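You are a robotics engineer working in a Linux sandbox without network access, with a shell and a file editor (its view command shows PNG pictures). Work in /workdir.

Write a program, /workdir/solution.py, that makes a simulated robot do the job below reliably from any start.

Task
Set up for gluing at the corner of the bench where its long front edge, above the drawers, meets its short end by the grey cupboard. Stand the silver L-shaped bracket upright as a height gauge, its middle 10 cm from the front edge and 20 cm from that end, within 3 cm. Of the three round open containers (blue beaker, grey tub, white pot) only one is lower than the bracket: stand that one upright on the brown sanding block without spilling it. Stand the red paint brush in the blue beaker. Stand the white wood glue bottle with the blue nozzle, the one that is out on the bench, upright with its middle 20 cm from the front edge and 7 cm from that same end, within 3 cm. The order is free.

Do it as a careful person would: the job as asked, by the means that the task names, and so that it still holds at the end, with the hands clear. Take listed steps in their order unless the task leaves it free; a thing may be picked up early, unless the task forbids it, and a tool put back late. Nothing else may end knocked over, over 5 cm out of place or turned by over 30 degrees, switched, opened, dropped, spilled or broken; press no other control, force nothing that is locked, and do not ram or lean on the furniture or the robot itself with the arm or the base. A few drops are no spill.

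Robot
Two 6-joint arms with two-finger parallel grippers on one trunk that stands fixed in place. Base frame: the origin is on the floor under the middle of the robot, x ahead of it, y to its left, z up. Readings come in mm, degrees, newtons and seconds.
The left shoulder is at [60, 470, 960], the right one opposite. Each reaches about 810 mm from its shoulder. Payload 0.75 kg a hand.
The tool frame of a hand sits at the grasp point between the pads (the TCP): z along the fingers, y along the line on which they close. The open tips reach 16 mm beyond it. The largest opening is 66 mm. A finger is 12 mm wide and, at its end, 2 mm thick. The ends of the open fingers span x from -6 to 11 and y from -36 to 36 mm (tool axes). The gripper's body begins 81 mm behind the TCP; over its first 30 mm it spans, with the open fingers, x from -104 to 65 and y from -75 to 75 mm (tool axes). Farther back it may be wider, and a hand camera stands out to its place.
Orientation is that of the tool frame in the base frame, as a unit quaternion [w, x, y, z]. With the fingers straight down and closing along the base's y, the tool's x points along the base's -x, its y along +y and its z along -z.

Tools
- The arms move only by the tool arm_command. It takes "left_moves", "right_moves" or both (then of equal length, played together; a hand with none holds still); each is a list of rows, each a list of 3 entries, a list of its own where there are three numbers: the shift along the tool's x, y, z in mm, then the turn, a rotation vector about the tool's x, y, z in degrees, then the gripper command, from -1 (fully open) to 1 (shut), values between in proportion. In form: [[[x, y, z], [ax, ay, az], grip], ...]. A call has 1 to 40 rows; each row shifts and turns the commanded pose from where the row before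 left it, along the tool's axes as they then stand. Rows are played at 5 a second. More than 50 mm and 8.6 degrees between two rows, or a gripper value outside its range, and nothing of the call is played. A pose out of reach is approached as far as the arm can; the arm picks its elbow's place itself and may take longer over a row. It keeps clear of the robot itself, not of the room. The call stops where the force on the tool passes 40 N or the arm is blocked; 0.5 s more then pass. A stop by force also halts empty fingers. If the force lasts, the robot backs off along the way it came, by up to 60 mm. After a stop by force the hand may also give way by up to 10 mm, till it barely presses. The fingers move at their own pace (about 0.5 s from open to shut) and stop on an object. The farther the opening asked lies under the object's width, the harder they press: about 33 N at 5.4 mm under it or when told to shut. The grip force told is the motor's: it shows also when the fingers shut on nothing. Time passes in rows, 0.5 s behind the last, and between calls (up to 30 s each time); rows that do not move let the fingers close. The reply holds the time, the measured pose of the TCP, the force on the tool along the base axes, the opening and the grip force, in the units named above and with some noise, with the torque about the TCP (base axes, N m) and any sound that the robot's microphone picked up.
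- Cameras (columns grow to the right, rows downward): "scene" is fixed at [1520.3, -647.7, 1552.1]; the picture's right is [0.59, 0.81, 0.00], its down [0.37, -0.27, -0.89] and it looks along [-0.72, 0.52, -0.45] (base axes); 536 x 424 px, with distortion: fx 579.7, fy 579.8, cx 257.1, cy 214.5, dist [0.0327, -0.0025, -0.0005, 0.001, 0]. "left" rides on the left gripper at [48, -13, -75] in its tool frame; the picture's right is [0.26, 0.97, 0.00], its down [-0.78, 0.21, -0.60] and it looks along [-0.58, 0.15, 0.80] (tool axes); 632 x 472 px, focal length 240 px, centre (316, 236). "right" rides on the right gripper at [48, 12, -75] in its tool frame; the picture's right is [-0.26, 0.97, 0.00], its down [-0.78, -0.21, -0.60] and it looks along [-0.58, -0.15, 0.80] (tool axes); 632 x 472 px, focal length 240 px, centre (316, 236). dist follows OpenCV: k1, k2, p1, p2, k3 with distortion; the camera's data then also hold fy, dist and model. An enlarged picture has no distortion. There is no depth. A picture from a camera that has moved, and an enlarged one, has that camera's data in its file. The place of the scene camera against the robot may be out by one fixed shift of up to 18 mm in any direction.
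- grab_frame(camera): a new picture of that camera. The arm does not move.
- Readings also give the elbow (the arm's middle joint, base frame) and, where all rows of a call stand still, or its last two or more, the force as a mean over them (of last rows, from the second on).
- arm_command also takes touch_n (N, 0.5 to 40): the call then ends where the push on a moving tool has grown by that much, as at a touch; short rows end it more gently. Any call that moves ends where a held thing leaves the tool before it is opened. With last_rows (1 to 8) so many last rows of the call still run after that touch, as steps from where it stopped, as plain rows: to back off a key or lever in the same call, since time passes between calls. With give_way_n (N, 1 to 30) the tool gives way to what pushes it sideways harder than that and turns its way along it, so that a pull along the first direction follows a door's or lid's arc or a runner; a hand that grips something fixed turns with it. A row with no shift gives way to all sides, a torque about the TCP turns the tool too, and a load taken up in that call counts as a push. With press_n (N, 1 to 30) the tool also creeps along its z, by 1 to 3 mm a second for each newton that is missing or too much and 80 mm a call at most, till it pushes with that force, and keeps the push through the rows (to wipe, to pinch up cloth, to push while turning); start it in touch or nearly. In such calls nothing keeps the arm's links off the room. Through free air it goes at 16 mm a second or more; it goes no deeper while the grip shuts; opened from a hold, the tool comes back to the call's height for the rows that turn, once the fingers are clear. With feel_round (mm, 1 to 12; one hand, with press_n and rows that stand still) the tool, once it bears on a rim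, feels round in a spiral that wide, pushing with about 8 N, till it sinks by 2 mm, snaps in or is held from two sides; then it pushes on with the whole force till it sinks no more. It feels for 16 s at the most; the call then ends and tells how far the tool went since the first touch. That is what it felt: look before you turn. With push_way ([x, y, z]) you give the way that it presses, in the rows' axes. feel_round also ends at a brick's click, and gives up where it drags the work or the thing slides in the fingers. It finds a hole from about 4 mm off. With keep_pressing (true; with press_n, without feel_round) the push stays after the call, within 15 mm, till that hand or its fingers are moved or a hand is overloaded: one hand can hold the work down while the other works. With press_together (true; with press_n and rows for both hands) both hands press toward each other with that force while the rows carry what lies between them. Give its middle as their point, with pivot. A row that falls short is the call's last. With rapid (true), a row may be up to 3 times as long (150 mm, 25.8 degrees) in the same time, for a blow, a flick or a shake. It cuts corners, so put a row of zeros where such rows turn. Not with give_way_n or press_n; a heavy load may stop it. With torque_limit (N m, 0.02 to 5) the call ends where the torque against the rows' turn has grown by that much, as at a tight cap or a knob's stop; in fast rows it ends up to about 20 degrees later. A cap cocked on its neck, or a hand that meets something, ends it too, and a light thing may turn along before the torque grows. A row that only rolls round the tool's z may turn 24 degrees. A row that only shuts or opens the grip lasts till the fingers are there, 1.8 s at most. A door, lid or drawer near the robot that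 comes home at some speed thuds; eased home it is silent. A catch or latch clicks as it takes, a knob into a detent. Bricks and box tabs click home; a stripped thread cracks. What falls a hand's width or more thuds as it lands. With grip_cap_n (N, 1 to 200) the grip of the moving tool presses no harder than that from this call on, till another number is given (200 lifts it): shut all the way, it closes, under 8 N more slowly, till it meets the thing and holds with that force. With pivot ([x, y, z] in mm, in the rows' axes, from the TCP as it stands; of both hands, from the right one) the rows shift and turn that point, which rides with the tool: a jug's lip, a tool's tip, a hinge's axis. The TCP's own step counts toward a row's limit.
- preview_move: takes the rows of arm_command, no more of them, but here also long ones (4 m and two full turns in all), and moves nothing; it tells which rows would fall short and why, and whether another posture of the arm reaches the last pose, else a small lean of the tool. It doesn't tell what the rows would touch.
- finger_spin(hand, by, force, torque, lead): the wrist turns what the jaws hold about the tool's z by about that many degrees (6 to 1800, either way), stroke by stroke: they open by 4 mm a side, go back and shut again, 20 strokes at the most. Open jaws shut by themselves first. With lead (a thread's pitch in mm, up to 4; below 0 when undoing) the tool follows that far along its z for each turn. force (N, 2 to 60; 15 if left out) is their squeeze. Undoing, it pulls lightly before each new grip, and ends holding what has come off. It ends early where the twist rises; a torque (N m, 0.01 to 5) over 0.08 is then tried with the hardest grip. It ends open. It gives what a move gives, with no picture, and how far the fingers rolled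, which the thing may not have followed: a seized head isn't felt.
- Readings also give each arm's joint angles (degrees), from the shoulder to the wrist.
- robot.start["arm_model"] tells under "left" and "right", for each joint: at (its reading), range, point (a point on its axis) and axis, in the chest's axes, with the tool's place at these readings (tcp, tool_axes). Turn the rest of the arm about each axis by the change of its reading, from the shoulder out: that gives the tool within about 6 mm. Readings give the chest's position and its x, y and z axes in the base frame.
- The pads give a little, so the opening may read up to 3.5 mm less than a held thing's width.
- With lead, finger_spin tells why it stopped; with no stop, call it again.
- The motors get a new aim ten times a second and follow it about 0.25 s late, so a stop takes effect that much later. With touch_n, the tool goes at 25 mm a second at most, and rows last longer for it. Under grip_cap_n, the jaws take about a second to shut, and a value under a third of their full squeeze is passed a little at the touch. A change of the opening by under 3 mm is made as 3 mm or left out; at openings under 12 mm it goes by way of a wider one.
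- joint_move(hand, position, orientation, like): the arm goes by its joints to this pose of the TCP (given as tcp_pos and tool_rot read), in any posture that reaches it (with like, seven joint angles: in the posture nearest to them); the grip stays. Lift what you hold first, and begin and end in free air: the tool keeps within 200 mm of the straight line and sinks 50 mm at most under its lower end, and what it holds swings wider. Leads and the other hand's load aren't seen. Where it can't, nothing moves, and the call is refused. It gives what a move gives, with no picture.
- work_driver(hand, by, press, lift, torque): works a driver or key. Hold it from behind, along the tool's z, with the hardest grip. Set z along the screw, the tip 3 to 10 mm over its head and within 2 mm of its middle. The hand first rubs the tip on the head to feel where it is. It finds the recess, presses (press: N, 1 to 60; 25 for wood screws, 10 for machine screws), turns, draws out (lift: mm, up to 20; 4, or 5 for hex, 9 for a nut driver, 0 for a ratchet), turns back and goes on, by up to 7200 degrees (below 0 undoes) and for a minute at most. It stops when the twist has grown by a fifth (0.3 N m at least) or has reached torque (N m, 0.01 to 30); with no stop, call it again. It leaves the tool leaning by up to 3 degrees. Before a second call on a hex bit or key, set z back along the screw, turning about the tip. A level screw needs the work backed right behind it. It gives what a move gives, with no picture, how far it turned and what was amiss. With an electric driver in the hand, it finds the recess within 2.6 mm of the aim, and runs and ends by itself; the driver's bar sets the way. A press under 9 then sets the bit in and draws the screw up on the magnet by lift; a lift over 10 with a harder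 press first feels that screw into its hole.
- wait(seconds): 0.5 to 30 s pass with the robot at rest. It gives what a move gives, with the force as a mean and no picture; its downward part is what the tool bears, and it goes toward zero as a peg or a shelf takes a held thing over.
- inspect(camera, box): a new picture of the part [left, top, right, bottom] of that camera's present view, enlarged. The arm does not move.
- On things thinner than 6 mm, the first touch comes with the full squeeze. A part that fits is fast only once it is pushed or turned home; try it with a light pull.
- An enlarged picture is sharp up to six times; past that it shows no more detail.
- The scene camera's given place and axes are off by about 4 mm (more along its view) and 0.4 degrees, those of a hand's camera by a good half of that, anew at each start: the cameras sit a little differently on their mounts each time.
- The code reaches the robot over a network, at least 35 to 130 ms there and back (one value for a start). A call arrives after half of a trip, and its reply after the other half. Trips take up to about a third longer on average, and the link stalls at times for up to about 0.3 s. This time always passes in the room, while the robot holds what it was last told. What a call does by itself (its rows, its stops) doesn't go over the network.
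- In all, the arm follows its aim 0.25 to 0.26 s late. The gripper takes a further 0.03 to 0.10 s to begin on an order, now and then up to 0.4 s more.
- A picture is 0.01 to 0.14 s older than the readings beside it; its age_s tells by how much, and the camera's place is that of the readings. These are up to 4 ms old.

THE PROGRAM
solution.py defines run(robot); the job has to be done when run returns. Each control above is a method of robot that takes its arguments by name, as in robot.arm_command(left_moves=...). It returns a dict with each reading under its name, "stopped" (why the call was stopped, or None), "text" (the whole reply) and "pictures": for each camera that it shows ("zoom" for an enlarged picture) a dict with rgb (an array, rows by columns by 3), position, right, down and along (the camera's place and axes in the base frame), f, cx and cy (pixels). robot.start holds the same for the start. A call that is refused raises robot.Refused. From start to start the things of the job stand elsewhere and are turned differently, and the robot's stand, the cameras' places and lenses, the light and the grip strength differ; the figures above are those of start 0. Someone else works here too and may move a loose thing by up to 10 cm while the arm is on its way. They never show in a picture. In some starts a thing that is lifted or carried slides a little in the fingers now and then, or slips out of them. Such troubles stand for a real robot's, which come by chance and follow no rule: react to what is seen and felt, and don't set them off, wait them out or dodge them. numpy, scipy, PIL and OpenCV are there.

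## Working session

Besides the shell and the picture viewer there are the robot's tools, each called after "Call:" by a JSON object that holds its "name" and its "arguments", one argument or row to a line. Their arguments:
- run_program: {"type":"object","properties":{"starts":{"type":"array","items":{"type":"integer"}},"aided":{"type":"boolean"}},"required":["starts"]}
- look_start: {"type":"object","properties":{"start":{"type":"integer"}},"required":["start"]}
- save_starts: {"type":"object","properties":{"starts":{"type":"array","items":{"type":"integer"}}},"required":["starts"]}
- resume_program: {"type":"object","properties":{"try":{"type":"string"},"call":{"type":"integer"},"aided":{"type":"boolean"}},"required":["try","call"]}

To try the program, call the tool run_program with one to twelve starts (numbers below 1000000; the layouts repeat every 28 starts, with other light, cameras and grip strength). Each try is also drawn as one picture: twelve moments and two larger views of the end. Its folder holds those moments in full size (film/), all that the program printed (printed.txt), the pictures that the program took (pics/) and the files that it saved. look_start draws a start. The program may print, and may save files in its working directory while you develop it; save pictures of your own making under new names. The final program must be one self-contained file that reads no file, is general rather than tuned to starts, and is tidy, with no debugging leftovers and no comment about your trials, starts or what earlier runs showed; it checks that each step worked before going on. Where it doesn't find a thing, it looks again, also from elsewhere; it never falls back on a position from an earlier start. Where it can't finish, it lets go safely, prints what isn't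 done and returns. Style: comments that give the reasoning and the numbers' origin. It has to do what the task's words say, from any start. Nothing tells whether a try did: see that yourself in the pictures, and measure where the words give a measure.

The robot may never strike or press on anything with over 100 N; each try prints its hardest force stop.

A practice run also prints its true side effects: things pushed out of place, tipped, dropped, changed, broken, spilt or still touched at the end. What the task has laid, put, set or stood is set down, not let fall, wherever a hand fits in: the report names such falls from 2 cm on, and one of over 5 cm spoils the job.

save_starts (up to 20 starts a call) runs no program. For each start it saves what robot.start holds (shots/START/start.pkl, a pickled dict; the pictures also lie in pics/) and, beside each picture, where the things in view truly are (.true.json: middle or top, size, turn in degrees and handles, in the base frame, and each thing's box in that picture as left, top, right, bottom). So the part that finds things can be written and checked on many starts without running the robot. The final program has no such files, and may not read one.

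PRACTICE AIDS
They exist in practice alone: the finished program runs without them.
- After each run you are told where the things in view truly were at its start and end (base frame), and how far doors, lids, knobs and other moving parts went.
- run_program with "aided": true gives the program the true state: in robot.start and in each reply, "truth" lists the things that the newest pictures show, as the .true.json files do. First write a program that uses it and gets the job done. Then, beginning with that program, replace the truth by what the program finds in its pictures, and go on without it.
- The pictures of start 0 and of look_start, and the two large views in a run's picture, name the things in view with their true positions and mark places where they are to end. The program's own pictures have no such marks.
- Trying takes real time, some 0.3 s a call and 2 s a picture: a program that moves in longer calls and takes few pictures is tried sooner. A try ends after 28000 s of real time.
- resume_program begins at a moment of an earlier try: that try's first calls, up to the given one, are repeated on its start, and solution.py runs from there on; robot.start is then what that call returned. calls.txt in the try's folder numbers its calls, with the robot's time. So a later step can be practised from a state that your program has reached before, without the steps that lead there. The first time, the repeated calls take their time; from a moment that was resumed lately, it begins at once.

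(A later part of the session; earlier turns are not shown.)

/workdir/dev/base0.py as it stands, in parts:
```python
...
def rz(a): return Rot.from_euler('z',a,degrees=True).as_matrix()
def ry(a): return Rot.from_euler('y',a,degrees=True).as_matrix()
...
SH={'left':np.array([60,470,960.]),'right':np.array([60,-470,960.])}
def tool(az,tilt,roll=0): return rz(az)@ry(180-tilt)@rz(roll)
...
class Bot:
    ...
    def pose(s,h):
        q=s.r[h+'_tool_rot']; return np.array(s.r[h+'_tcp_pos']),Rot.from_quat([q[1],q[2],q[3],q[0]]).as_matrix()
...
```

```bash
cd /workdir/runs/004_start4; cut -c1-190 printed.txt | head -52; ls; python3 -c "
import pickle,cv2,numpy as np
L=pickle.load(open('log.pkl','rb'))
ims=[p['rgb'][:,:,::-1] for p in L if p['tag']=='full']
print(len(ims))
ims=[cv2.resize(i,(474,354),interpolation=cv2.INTER_AREA) for i in ims[:16]]
cv2.imwrite('/workdir/dev/a.png',np.vstack([np.hstack(ims[i:i+4]) for i in range(0,16,4)]))
"
```

```text
right go [ 300 -400 1160] err [-4.  -0.9  0.5] [-0.4  0.1 -0.2] None [-9.5, -3.9, -11.9] [16.5, -18.2, 0.0, 89.4, -0.3, 109.0, 6.6]
left go [ 300  400 1160] err [ 2.8 -1.3 -5.4] [ 0.1  1.  -0.1] None [1.6, -1.4, -7.8] [16.3, -16.7, 0.0, 89.3, 0.2, 108.5, 6.2]
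left go [ 397.  171. 1110.] err [-2.5  5.1  8.4] [-0.2 -1.   0.6] None [-14.3, 14.0, -12.5] [41.5, 20.0, 0.0, 51.2, -0.7, 108.0, 0.3]
left go [ 397.  171. 1110.] err [ 1.3 -1.3  0.8] [ 0.1 -0.4 -0.1] None [-16.5, 16.0, -13.8] [41.7, 21.9, 0.0, 49.7, -0.3, 108.2, -0.1]
left go [ 397.  171. 1110.] err [ 0.5 -3.   0.8] [-0.2  0.1 -0.3] None [5.6, -4.6, 7.6] [41.7, 22.1, 0.0, 49.5, 0.2, 108.3, -0.1]
left go [ 397.  171. 1030.] err [ -0.1  -2.5 -15.6] [ 1.1  1.6 -0.3] None [14.0, -13.6, 2.8] [41.7, 20.1, 0.0, 71.3, 0.2, 90.6, -0.2]
left go [ 397.  171. 1030.] err [-1.7  0.3 -2.3] [0.5 0.4 0.1] None [5.1, -4.2, -5.2] [41.7, 18.4, 0.0, 71.2, -0.1, 91.0, 0.2]
left go [ 397.  171. 1030.] err [-0.8  1.2  1.3] [0.  0.  0.2] None [2.8, -3.0, -5.3] [41.5, 18.0, 0.0, 71.2, 0.0, 90.8, 0.0]
left go [397. 171. 980.] err [ 2.2 -1.2 11.7] [-1.1 -1.2  0.7] None [7.2, -7.7, 5.1] [41.5, 18.0, 0.0, 78.8, -0.1, 81.6, -59.5]
left go [397. 171. 980.] err [0.6 0.4 7.2] [-0.8 -0.8 -0.5] None [0.4, -0.5, 4.4] [41.5, 18.0, 0.0, 79.6, -0.1, 81.2, -60.5]
left go [397. 171. 980.] err [-0.1  0.7  0.2] [-0.2 -0.1 -0.1] None [-2.4, 2.7, 1.6] [41.5, 18.7, 0.0, 79.9, -0.1, 81.1, -60.2]
left go [397. 171. 980.] err [-1.8  2.1 -3.2] [ 0.6  0.7 -0.6] None [-3.2, 1.3, 1.5] [41.5, 19.2, 0.0, 79.9, 0.0, 81.9, 59.3]
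left go [397. 171. 980.] err [-0.6  1.  -1.4] [0.3 0.3 0.4] None [-9.9, 9.8, -3.3] [41.5, 19.2, 0.0, 79.5, 0.0, 81.8, 60.3]
left go [397. 171. 980.] err [ 0.3  0.8 -1.1] [0.3 0.2 0.3] None [-8.5, 7.8, -3.6] [41.5, 19.2, 0.0, 79.4, 0.0, 81.7, 60.2]
left go [468. 242. 980.] err [  1.4  -3.7 -12.1] [0.2 0.9 0. ] None [16.9, -10.8, 1.2] [29.4, 17.3, 0.0, 84.9, 0.2, 68.8, 0.2]
left go [468. 242. 980.] err [ 0.2  0.3 -2.6] [0.  0.5 0. ] None [6.4, -5.0, -4.5] [29.1, 16.0, 0.0, 85.0, 0.2, 69.5, -0.2]
left go [468. 242. 980.] err [0.7 0.2 3. ] [-0.4 -0.2 -0. ] None [17.2, -10.3, 1.6] [29.0, 15.4, 0.0, 85.0, 0.2, 69.2, -0.2]
left go [ 461.  108. 1000.] err [-3.2  5.1 12. ] [-0.1 -1.3  0. ] None [-8.1, 8.8, -1.6] [42.2, 15.2, 0.0, 84.5, -0.9, 49.3, 0.2]
left go [ 461.  108. 1000.] err [ 0.2 -1.   1.2] [ 0.1 -0.8 -0.2] None [-12.3, 12.4, -4.4] [42.4, 17.1, 0.0, 83.6, -0.8, 48.8, 0.3]
left go [ 461.  108. 1000.] err [-1.6 -3.   0.1] [-0.3  0.1 -0.1] None [-11.9, 9.0, -4.4] [42.4, 17.4, 0.0, 83.3, 0.2, 49.2, 0.1]
left go [ 461.  108. 1050.] err [  4.2  -3.7 -15.6] [ 1.4  1.9 -0.1] None [13.9, -12.5, 1.6] [42.0, 11.2, 0.0, 90.6, 0.5, 35.5, -0.5]
left go [ 461.  108. 1050.] err [-0.1  0.9  0.7] [-0.4 -0.2 -0.1] None [12.7, -11.8, 3.2] [42.0, 8.5, 0.0, 92.5, 0.5, 33.6, -0.5]
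left go [ 461.  108. 1050.] err [0.4 2.2 0.3] [-0.1 -0.1  0.4] None [3.3, -2.7, -4.8] [42.0, 8.4, 0.0, 92.6, -0.3, 33.8, 0.4]
left go [ 461.  108. 1050.] err [-1.7  1.1  1.5] [-0.  -0.   0.1] None [-2.8, 2.5, -6.9] [42.2, 8.3, 0.0, 92.3, -0.4, 34.3, -89.6]
left go [ 461.  108. 1050.] err [-1.1 -0.3  3.9] [-0.2 -0.3 -0.3] None [-6.2, 5.7, -4.8] [42.2, 8.3, 0.0, 92.0, 0.0, 34.3, -90.2]
left go [ 461.  108. 1050.] err [-0.3  0.1  4.7] [-0.4 -0.4  0.2] None [-6.5, 6.9, -4.3] [42.2, 8.3, 0.0, 92.0, -0.4, 34.1, -89.5]
left go [ 461.  108. 1050.] err [-0.1  0.3  5.1] [-0.5 -0.2  0.3] None [-1.7, 1.7, 1.5] [42.1, 8.4, 0.0, 91.8, -0.1, 34.3, -169.6]
left go [ 461.  108. 1050.] err [-0.4 -0.6  4.2] [-0.2 -0.4 -0.3] None [-0.9, -1.2, 6.4] [42.1, 8.5, 0.0, 91.8, 0.3, 34.2, -170.6]
left go [ 461.  108. 1050.] err [ 0.  -1.1  0.4] [-0.  -0.1 -0.3] None [-2.7, 0.5, 2.7] [42.1, 8.8, 0.0, 91.9, 0.4, 34.1, -170.7]
left go [ 532.  108. 1070.] err [-3.2  1.4 -6.4] [ 0.5  0.1 -0.1] None [-14.3, 11.6, -6.2] [37.7, 18.5, 0.0, 75.3, -0.3, 41.6, -170.0]
left go [ 532.  108. 1070.] err [ 1.  -0.3  0.4] [0.4 0.2 0.1] None [-16.0, 11.2, -7.4] [37.6, 19.4, 0.0, 72.7, -0.3, 43.3, -169.9]
left go [ 532.  108. 1070.] err [ 2.2 -1.1  1.6] [-0.1 -0.1  0.1] None [0.8, -2.2, 4.0] [37.5, 19.4, 0.0, 72.6, 0.1, 42.9, -170.1]
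left go [ 397.  171. 1110.] err [  4.9  -3.8 -14.5] [ 0.9  1.  -0.7] None [19.7, -18.3, 11.8] [41.5, 23.4, 0.0, 50.5, -0.1, 107.6, -0.7]
left go [ 397.  171. 1110.] err [ 0.  -0.3 -1.5] [0.1 0.3 0.6] None [10.1, -9.0, 1.2] [41.5, 21.6, 0.0, 50.7, 0.2, 108.0, 0.5]
left go [ 397.  171. 1110.] err [-0.8  0.3  1.3] [-0.1 -0.1  0.2] None [16.9, -15.4, 10.1] [41.5, 21.2, 0.0, 50.7, 0.1, 108.0, 0.2]
left go [334. 108. 970.] err [ 1.8  1.9 15. ] [-1.2 -1.3  0.1] None [3.6, -3.1, 5.3] [52.8, 18.3, 0.0, 79.7, -0.3, 80.3, -0.1]
left go [334. 108. 970.] err [0.9 0.2 1. ] [-0.3 -0.4 -0.1] None [-1.4, 3.1, 2.8] [52.9, 19.7, 0.0, 80.2, -0.1, 79.7, -0.2]
left go [334. 108. 970.] err [-0.4  0.1 -0.2] [-0.1 -0.2 -0.1] None [-3.2, 5.2, 1.2] [53.0, 19.8, 0.0, 80.2, -0.1, 79.8, -0.1]
left go [ 300  400 1160] err [ 1.7 -2.2 -7.8] [ 0.5  1.9 -0.1] None [1.5, -2.3, -8.4] [16.5, -16.4, 0.0, 89.5, 0.1, 109.0, 16.4]
right go [ 539.  -98. 1110.] err [-75.1 -98.5  12.1] [ 0.3 -0.6 -9.8] None [-9.3, -6.8, -10.5] [34.2, 40.1, 0.0, 15.3, -0.2, 124.0, 6.0]
right go [ 539.  -98. 1110.] err [-74.8 -97.5  10.7] [ 0.1 -0.6 -9.6] None [1.6, 1.1, -0.4] [34.4, 42.1, 0.0, 11.7, -0.3, 125.8, 5.9]
right go [ 539.  -98. 1110.] err [-75.2 -97.3  10.1] [-0.1 -0.4 -9.6] None [1.9, 0.1, -1.3] [34.4, 42.1, 0.0, 11.8, -0.4, 125.8, 5.9]
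right go [ 574. -133. 1000.] err [-86.1 -46.5  91.8] [-3.7  5.9 -3.2] None [-7.5, -3.4, -2.6] [34.3, 42.8, 0.0, 16.8, -0.4, 117.3, 4.1]
right go [ 574. -133. 1000.] err [-67.6 -35.4  68.9] [-2.8  4.3 -2.3] None [-0.2, 0.5, 3.4] [34.2, 47.6, 0.0, 12.5, -0.4, 115.0, 3.0]
right go [ 574. -133. 1000.] err [-62.3 -33.3  58.4] [-2.9  4.3 -2.4] None [-4.9, -2.4, 1.0] [34.1, 48.2, 0.0, 13.7, -0.4, 113.4, 2.9]
right go [ 574. -133.  930.] err [-0.3  2.4 -2.1] [-0.2  0.2 -0. ] None [-15.3, -8.9, -1.7] [33.5, 60.1, 0.0, 17.1, 0.0, 93.1, 0.2]
right go [ 574. -133.  930.] err [ 2.5  1.2 -0.8] [ 0.1 -0.   0.3] None [-11.8, -7.2, -0.2] [33.2, 60.4, 0.0, 16.2, 0.2, 93.3, -0.5]
right go [ 574. -133.  930.] err [ -0.3  -1.6 -16.8] [-0.4  1.   0.1] None [1.1, 0.0, -4.5] [33.1, 57.9, 0.0, 24.1, 0.2, 89.1, -0.3]
right go [ 574. -133.  930.] err [ 1.1 -2.2 16.2] [ 0.4 -0.9  0.1] None [-14.6, -10.2, -2.5] [33.1, 57.6, 0.0, 18.5, -0.1, 93.0, 79.7]
right go [ 574. -133.  930.] err [ 1.7 -0.5  2.2] [-0.1 -0.2 -0.1] None [-18.4, -12.6, -2.6] [33.2, 58.8, 0.0, 18.9, -0.1, 92.1, 80.0]
right go [ 574. -133.  930.] err [ -1.1  -0.  -23.6] [-1.1  1.5 -0.1] None [26.0, 17.1, 0.3] [33.3, 59.3, 0.0, 22.6, 0.0, 89.9, 80.1]
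right go [ 574. -133.  930.] err [-1.4  2.5 14.3] [ 1.  -1.  -0.4] None [10.3, 7.3, 2.9] [33.5, 55.9, 0.0, 22.3, 0.2, 90.5, -79.4]
calls.txt
film
film.png
log.pkl
pics
printed.txt
solution.py
21
```

View /workdir/dev/a.png

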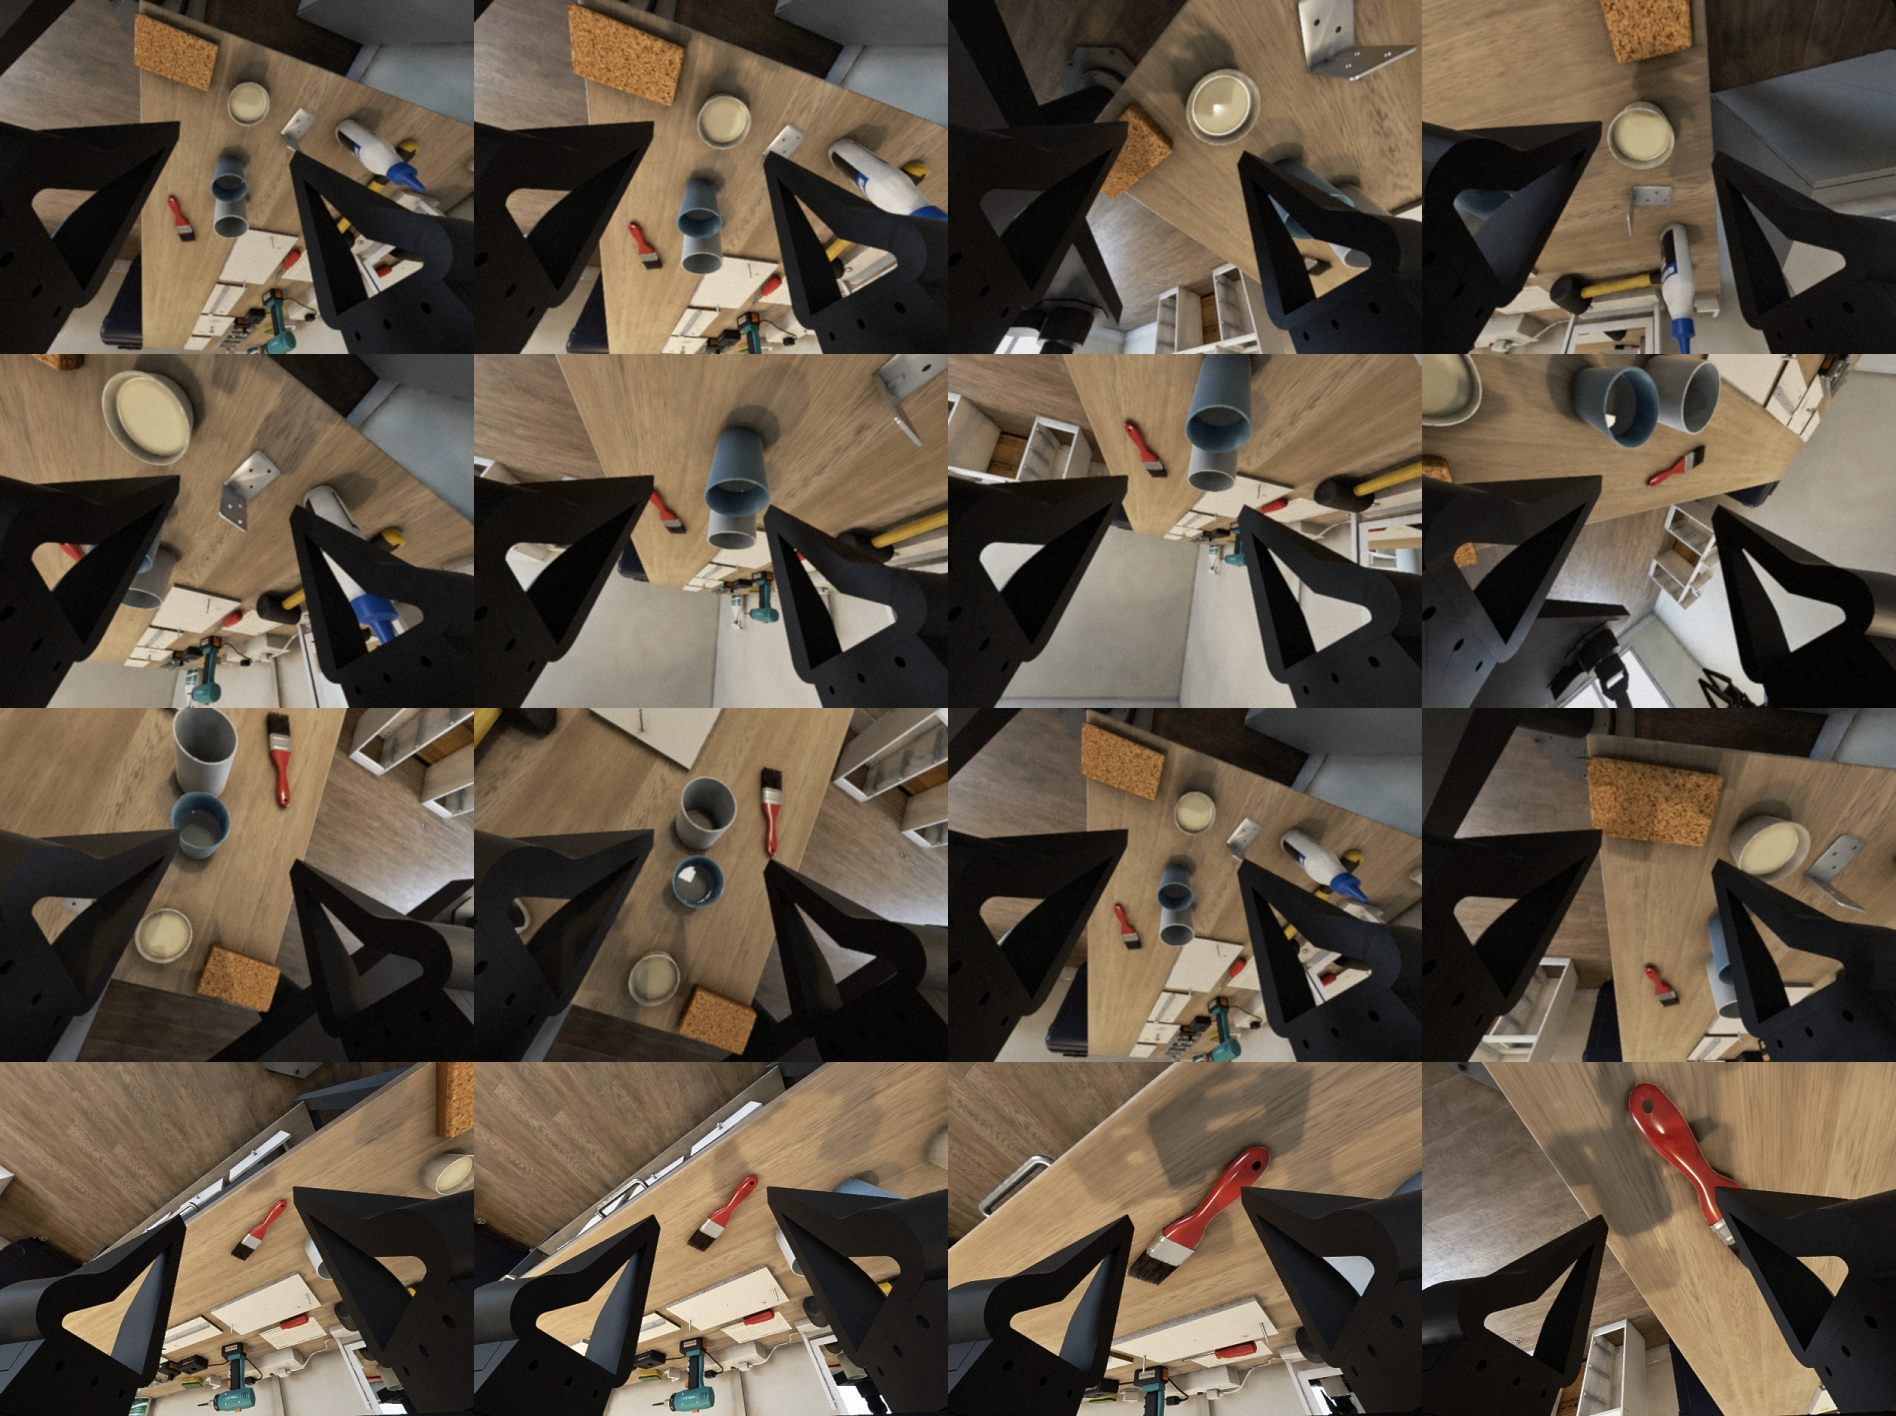

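```bash
cd /workdir; cat > dev/reg0.py <<'E'
import pickle,cv2,numpy as np,sys,time
from scipy.spatial.transform import Rotation as Rot
L=pickle.load(open(sys.argv[1]+'/log.pkl','rb'))
t={x['name']:x for x in L[0]['truth']}
s2=np.sqrt(.5);U=np.array([s2,s2,0]);V=np.array([s2,-s2,0])
c=np.array(t['workbench top']['top'])-400*U-900*V
RES=0.7;O=c-30*U-30*V;N=(900,800)
def PM(p):
    K=np.array([[p['f'],0,p['cx']],[0,p['f'],p['cy']],[0,0,1]]);R=np.array([p['right'],p['down'],p['along']])
    return K@R@np.c_[V*RES,U*RES,O-p['position']]
def rect(p):
    H=PM(p);im=cv2.warpPerspective(p['rgb'],H,N,flags=cv2.INTER_CUBIC|cv2.WARP_INVERSE_MAP)
    yy,xx=np.mgrid[:N[1],:N[0]];im[(H[2,0]*xx+H[2,1]*yy+H[2,2])<=0]=0
    return im
def norm(im):
    g=np.log(im.astype(np.float32).mean(2)+8)
    h=cv2.GaussianBlur(g,(0,0),1.0)-cv2.GaussianBlur(g,(0,0),8)
    return np.clip(128+h*900,0,255).astype(np.uint8)
if __name__=='__main__':
    sc=[p for p in L if p['cam']=='scene' and p['tag']=='' and 'dist' not in p]
    M=np.zeros((N[1],N[0],3),np.uint8)
    for p in sc:
        r=rect(p);m=cv2.erode((r.min(2)>0).astype(np.uint8),np.ones((5,5)))>0;M[m]=r[m]
    fl=[p for p in L if p['tag']=='full'];zl=[p for p in L if p['tag']=='zoom']
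    ims=[M,rect(fl[0]),rect(zl[0])]
    cv2.imwrite('dev/a.png',cv2.resize(np.vstack([np.hstack([i[:,:,::-1] for i in ims]),np.hstack([cv2.cvtColor(norm(i),8) for i in ims])]),None,fx=.7,fy=.7,interpolation=cv2.INTER_AREA))
E
python3 dev/reg0.py runs/004_start4
```

```text
(no output)
```

View /workdir/dev/a.png

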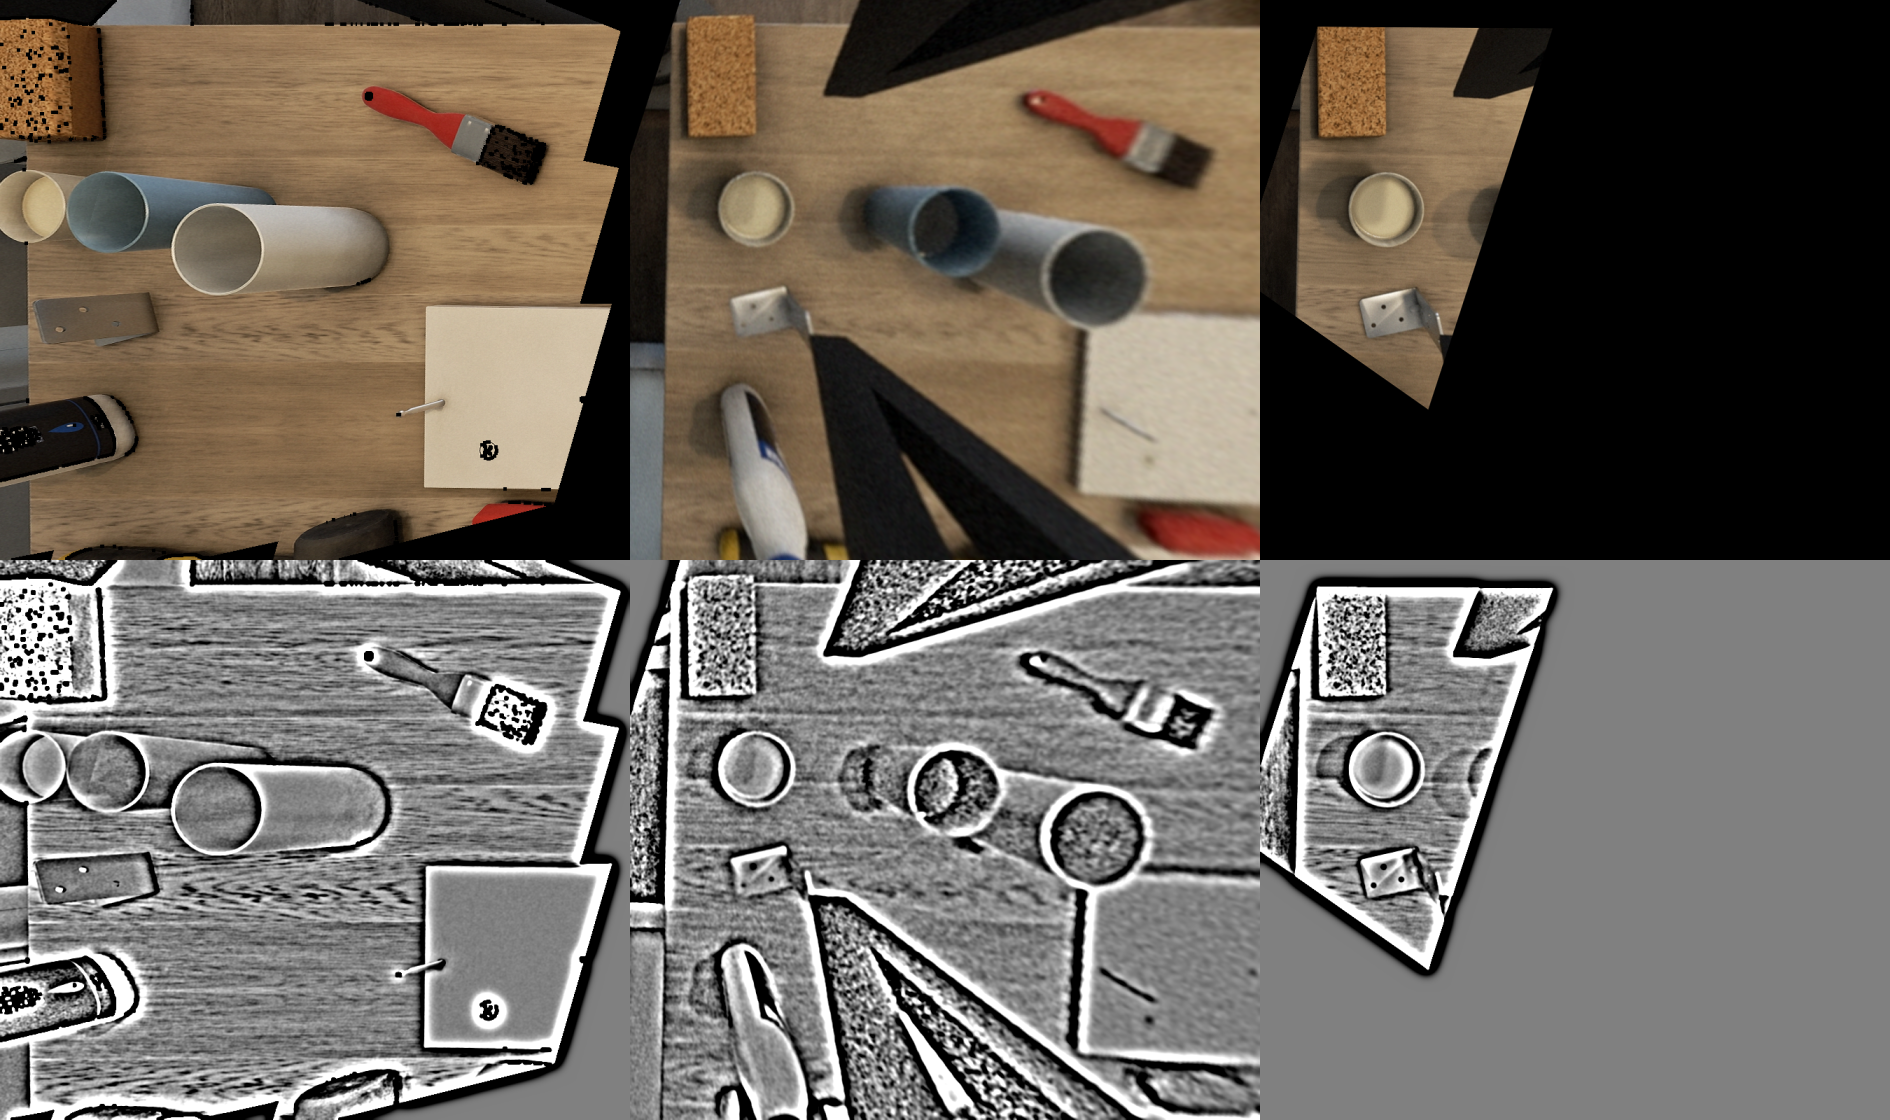

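```bash
cd /workdir; cat > dev/reg1.py <<'E'
import sys; sys.path.insert(0,'dev')
from reg0 import *
from scipy.optimize import least_squares
def woodmask(im):
    f=cv2.GaussianBlur(im.astype(np.float32),(0,0),2)+4
    a=np.log(f[...,0]/f[...,1]);b=np.log(f[...,1]/f[...,2]);l=np.log(f.mean(2))
    m=(a>.12)&(a<.45)&(b>.15)&(b<.55)&(l>3.6)
    a0,b0=np.median(a[m]),np.median(b[m])
    m=(abs(a-a0)<.09)&(abs(b-b0)<.12)&(l>3.6)
    m[:48]=0;m[:,:48]=0
    return cv2.erode(m.astype(np.uint8),np.ones((5,5)))
def grain(im):
    m=woodmask(im).astype(np.float32)
    g=np.log(im.astype(np.float32).mean(2)+8)
    B=lambda s:cv2.GaussianBlur(g*m,(0,0),s)/(cv2.GaussianBlur(m,(0,0),s)+1e-3)
    h=(B(1.1)-B(5))*m
    sd=np.sqrt(cv2.GaussianBlur(h*h,(0,0),10)/(cv2.GaussianBlur(m,(0,0),10)+1e-3))+2e-3
    return np.clip(h/sd,-2,2),m
def moved(p,x):
    q=dict(p);D=Rot.from_rotvec(x[3:6],degrees=True).as_matrix()
    tcp=np.array(p['read'][p['cam']+'_tcp_pos'])
    q['position']=tcp+D@(p['position']-tcp)+x[:3]
    for k in('right','down','along'):q[k]=D@p[k]
    return q
def match(G,Mm,p,rad):
    g,m=grain(rect(p));W=28;out=[]
    for y in range(W+rad,N[1]-W-rad,24):
        for x in range(W+rad,N[0]-W-rad,24):
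            if m[y-W:y+W,x-W:x+W].mean()<.7 or Mm[y-W:y+W,x-W:x+W].mean()<.5: continue
            r=cv2.matchTemplate(G[y-W-rad:y+W+rad,x-W-rad:x+W+rad],g[y-W:y+W,x-W:x+W],cv2.TM_CCOEFF_NORMED)
            _,v,_,l=cv2.minMaxLoc(r)
            if v>.3 and 0<l[0]<2*rad and 0<l[1]<2*rad:
                i,j=l;dx=.5*(r[j,i-1]-r[j,i+1])/(r[j,i-1]-2*v+r[j,i+1]);dy=.5*(r[j-1,i]-r[j+1,i])/(r[j-1,i]-2*v+r[j+1,i])
                out.append((x,y,x+i+dx-rad,y+j+dy-rad,v))
    return np.array(out).reshape(-1,5)
def solve(G,Mm,ps):
    x=np.zeros(6)
    for rad in (40,12,5):
        data=[]
        for p in ps:
            q=moved(p,x);o=match(G,Mm,q,rad);a=PM(q)@np.c_[o[:,:2],np.ones(len(o))].T
            data.append((p,a,o))
        def res(x):
            r=[]
            for p,a,o in data:
                b=np.linalg.solve(PM(moved(p,x)),a);r.append(((b[:2]/b[2]).T-o[:,2:4]).ravel())
            return np.concatenate(r+[x[:3]/20,x[3:]/10])
        for fs in ((10,3,1) if rad>20 else (1,)): s=least_squares(res,x,loss='cauchy',f_scale=fs);x=s.x
    r=res(x)[:-6].reshape(-1,2);e=np.linalg.norm(r,axis=1)
    return x,len(e),(e<1.5).sum(),np.median(e) if len(e) else 0
if __name__=='__main__':
    sc=[p for p in L if p['cam']=='scene' and p['tag']=='' and 'dist' not in p]
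    M=np.zeros((N[1],N[0],3),np.uint8)
    for p in sc:
        r=rect(p);m=cv2.erode((r.max(2)>0).astype(np.uint8),np.ones((5,5)))>0;M[m]=r[m]
    G,Mm=grain(M)
    fl=[p for p in L if p['tag']=='full'];zl=[p for p in L if p['tag']=='zoom'];out=[]
    for f,z in zip(fl,zl):
        x,n,k,e=solve(G,Mm,[f,z]);h=f['cam'];q=np.array(f['read'][h+'_joint angles'])
        az=q[0]*(1 if h=='right' else -1);Rz=Rot.from_euler('z',az,degrees=True).as_matrix()
        print(h,q.round().astype(int),'dp(rad,tan,z)',(Rz.T@x[:3]).round(1),'rot',(Rz.T@x[3:]).round(1),n,k,round(e,2),np.round(Rz.T@f['read'][h+'_force']))
        out.append((h,q,x,k,f['read']))
    pickle.dump(out,open(sys.argv[1]+'/err.pkl','wb'))
E
time python3 dev/reg1.py runs/004_start4
```

```text
left [ 42  22   0  50   0 108   0] dp(rad,tan,z) [-6.9 -1.3  7.7] rot [ 1.3  1.3 -1.3] 401 239 1.18 [7. 0. 8.]
left [42 18  0 71  0 91  0] dp(rad,tan,z) [-6.7 -0.2  5.7] rot [ 1.4  1.3 -1.6] 296 177 1.24 [ 4. -0. -5.]
left [ 42  19   0  80   0  81 -60] dp(rad,tan,z) [-6.3  1.3  5.8] rot [ 1.3  1.4 -1.8] 184 151 0.66 [-4.  0.  2.]
left [42 19  0 79  0 82 60] dp(rad,tan,z) [-6.4  0.3  5.7] rot [ 1.   1.4 -2. ] 221 175 0.76 [-12.   0.  -4.]
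left [29 15  0 85  0 69  0] dp(rad,tan,z) [-6.2  2.7  4.6] rot [ 1.4  1.2 -1.8] 301 212 1.08 [20. -1.  2.]
left [42 17  0 83  0 49  0] dp(rad,tan,z) [-5.9 -0.6  2. ] rot [ 1.9  1.3 -1.8] 346 281 0.8 [-15.  -1.  -4.]
left [42  8  0 93  0 34  0] dp(rad,tan,z) [-5.1 -1.8  1.3] rot [ 2.2  1.4 -1.5] 405 302 0.94 [ 4.  0. -5.]
left [ 42   8   0  92   0  34 -90] dp(rad,tan,z) [-5.4 -0.1  3.2] rot [ 2.1  1.4 -1.4] 292 215 0.86 [-9.  1. -4.]
left [  42    9    0   92    0   34 -171] dp(rad,tan,z) [-4.2 -1.5  3.2] rot [ 2.1  1.3 -1.5] 442 355 0.92 [-2. -1.  3.]
left [  38   19    0   73    0   43 -170] dp(rad,tan,z) [-2.1 -0.2  4.3] rot [ 1.9  1.4 -1.4] 506 368 1.07 [ 2. -1.  4.]
left [ 42  21   0  51   0 108   0] dp(rad,tan,z) [-7.1 -1.1  7.3] rot [ 1.4  1.2 -1.3] 379 240 1.1 [23. -0. 10.]
left [53 20  0 80  0 80  0] dp(rad,tan,z) [-6.8 -1.4  4.7] rot [ 1.2  1.4 -1.8] 263 162 1.16 [-6.  1.  1.]
right [ 34  42   0  12   0 126   6] dp(rad,tan,z) [-14.5  -4.5  12.1] rot [ 1.2  1.3 -3.1] 308 270 0.72 [ 2. -1. -1.]
right [ 34  48   0  14   0 113   3] dp(rad,tan,z) [-14.4  -4.6  10.2] rot [ 1.6  1.3 -3.3] 342 300 0.55 [-5.  1.  1.]
right [33 58  0 24  0 89  0] dp(rad,tan,z) [-10.6  -5.5   6.4] rot [ 2.2  1.3 -3.8] 166 153 0.47 [ 1. -1. -4.]
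right [33 59  0 23  0 90 80] dp(rad,tan,z) [-6.8 -4.2  6.7] rot [ 2.4  1.5 -3.7] 82 71 0.46 [31.  0.  0.]
right [ 33  58   0  22   0  90 -80] dp(rad,tan,z) [-10.3 -10.5   7.7] rot [ 2.4  1.2 -3.6] 209 197 0.38 [12. -0.  5.]
right [30 49  0 43  0 59  0] dp(rad,tan,z) [-9.6 -8.4  3.5] rot [ 3.5  1.2 -3.7] 144 140 0.46 [ 3. -1. -6.]
right [30 41  0 61  0 38  0] dp(rad,tan,z) [-9.5 -9.3  1.6] rot [ 4.   1.2 -3.8] 189 176 0.64 [ 4. -0. -6.]
right [49 55  0 13 -1 88  0] dp(rad,tan,z) [-13.3  -2.1   6.2] rot [ 2.9  1.  -3.3] 369 296 0.71 [ 0. -0.  3.]
right [49 55  0 14 -1 88  0] dp(rad,tan,z) [-13.3  -1.8   6.5] rot [ 2.9  1.  -3.4] 375 303 0.72 [-4.  0. -1.]
real	0m17.475s
user	0m18.053s
sys	0m0.175s
```

```bash
cd /workdir
cat > dev/kin0.py <<'E'
SG={'left':-1,'right':1}
def fk(h,q):
    s=SG[h];A=rz(s*q[0]);e=SH[h]+A@ry(q[1])@[60,0,300];F=A@ry(q[1]+q[2]);w=e+F@[0,0,300]
    G=F@rz(s*q[3]);R=G@ry(q[4])@rz(s*q[5]);p=w+200*R[:,2]
    ax=[s*np.array([0,0,1.]),A[:,1],A[:,1],s*F[:,2],G[:,1],s*R[:,2]];pt=[SH[h],SH[h],e,w,w,w]
    J=np.array([np.r_[np.cross(a,p-o),a] for a,o in zip(ax,pt)]).T
    return p,R,J
def ik(h,p,R,near):
    s=SG[h];w=p-200*R[:,2]-SH[h];az=np.degrees(np.arctan2(w[1],w[0]));r=np.hypot(w[0],w[1]);d=np.hypot(r,w[2]);a=np.hypot(60,300)
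    c=(d*d-a*a-300**2)/(2*a*300)
    if c>1:return None
    b=np.arccos(c);up=np.degrees(np.arctan2(r,w[2])-np.arctan2(300*np.sin(b),a+300*np.cos(b)));off=np.degrees(np.arctan(.2))
    q2=up-off;q4=np.degrees(b)+off
    M=(rz(az)@ry(q2+q4)).T@R
    best=None
    for sg in(1,-1):
        q6=sg*np.degrees(np.arccos(np.clip(M[2,2],-1,1)));q5=np.degrees(np.arctan2(sg*M[1,2],sg*M[0,2]));q7=np.degrees(np.arctan2(sg*M[2,1],-sg*M[2,0]))
        q=np.array([s*az,q2,q4,s*q5,q6,s*q7])
        if best is None or abs(q[3]-near[3])<abs(best[3]-near[3]):best=q
    return best
def six(a): return np.array(a)[[0,1,3,4,5,6]]
E
cat dev/base0.py dev/kin0.py > solution.py; cat >> solution.py <<'E'
def run(robot):
    b=Bot(robot);log=[]
    cmd={h:b.pose(h) for h in SH}
    def go(h,p,R=None,step=40,tag=''):
        p0,R0=cmd[h];R=R0 if R is None else R
        rv=Rot.from_matrix(R0.T@R).as_rotvec(degrees=True); d=np.array(p)-p0
        n=max(1,int(np.ceil(max(np.linalg.norm(d)/step,np.linalg.norm(rv)/8))))
        rows=[[((R0@Rot.from_rotvec(rv*i/n,degrees=True).as_matrix()).T@d/n).tolist(),(rv/n).tolist(),-1] for i in range(n)]
        b.r=robot.arm_command(**{h+'_moves':rows});cmd[h]=(np.array(p,float),R)
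        log.append((h,tag,cmd[h],{k:v for k,v in b.r.items() if k not in('pictures','truth','text')}))
        if b.r['stopped']:print(b.r['stopped'])
    go('left',[300,470,1160],tool(0,0))
    for h,az in(('right',0),('left',-35)):
        for r,z,tl in((420,1080,0),(560,1080,45),(680,1080,50)) if h=='left' else ((400,1000,0),(560,930,0),(650,950,30)):
            e=rz(az)[:,0];p=SH[h]*[1,1,0]+e*r+[0,0,z];go(h,p,tool(az,tl),tag='to')
            for k,d in enumerate((np.array([0,0,1.]),e,rz(az)[:,1])):
                for x in (4,8,12,16,20,16,12,8,4,0,-4,-8,-12,0): go(h,p+d*x,tag='s%d'%k)
            for x in(60,0,60,0):go(h,p+[0,0,x],tag='big',step=40 if x else 8)
            for i in range(3):go(h,p,tag='still')
        go(h,[300,SH[h][1],1160],tool(0,0))
    pickle.dump((robot.start['arm_model'],log),open('log.pkl','wb'))
E
```

```text
(no output)
```

Call:
{"name": "run_program", "arguments": {
  "starts": [4]
}}

```text
start 4: the program ran to its end; ended at 279 s after 303 calls; force stops 0; side effects: none; picture: runs/005_start4/film.png
truly, at the start (base frame, mm): angle bracket middle [522.0, 243.0, 880.0], turned 121.0 degrees; workbench top top [1168.0, -246.0, 850.0], turned -135.0 degrees; glue pot middle [433.0, 178.0, 870.0], turned 87.0 degrees; sanding block middle [325.0, 116.0, 865.0], turned 43.0 degrees; paint brush middle [624.0, -120.0, 857.0], turned -22.0 degrees; water beaker middle [537.0, 83.0, 890.0], turned 36.0 degrees; glue bottle middle [586.0, 326.0, 937.0], turned 17.0 degrees; drawer box right wheel middle [416.0, 577.0, 842.0], turned to 0.0 degrees (shut 0.0, open 360.0)
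truly, at the end (base frame, mm): angle bracket middle [522.0, 243.0, 880.0], turned 121.0 degrees; workbench top top [1168.0, -246.0, 850.0], turned -135.0 degrees; glue pot middle [433.0, 178.0, 870.0], turned 87.0 degrees; sanding block middle [325.0, 116.0, 865.0], turned 43.0 degrees; paint brush middle [624.0, -120.0, 857.0], turned -22.0 degrees; water beaker middle [537.0, 83.0, 890.0], turned 36.0 degrees; glue bottle middle [586.0, 326.0, 937.0], turned 17.0 degrees; drawer box right wheel middle [416.0, 577.0, 842.0], turned to 0.0 degrees (shut 0.0, open 360.0); frontless drawer box middle [424.0, 778.0, 863.0], turned -135.0 degrees
truly, parts that move: drawer box right wheel turns from 0 (shut) to 360 (open) degrees: 0 at the start, 0 to 0 on the way, 0 at the end; left bench drawer slides from 0 (shut) to 380 (open) mm: 0 at the start, 0 to 0 on the way, 0 at the end; mirror panel turns from 0 (shut) to 50 (open) degrees: 0 at the start, 0 to 0 on the way, 0 at the end
```

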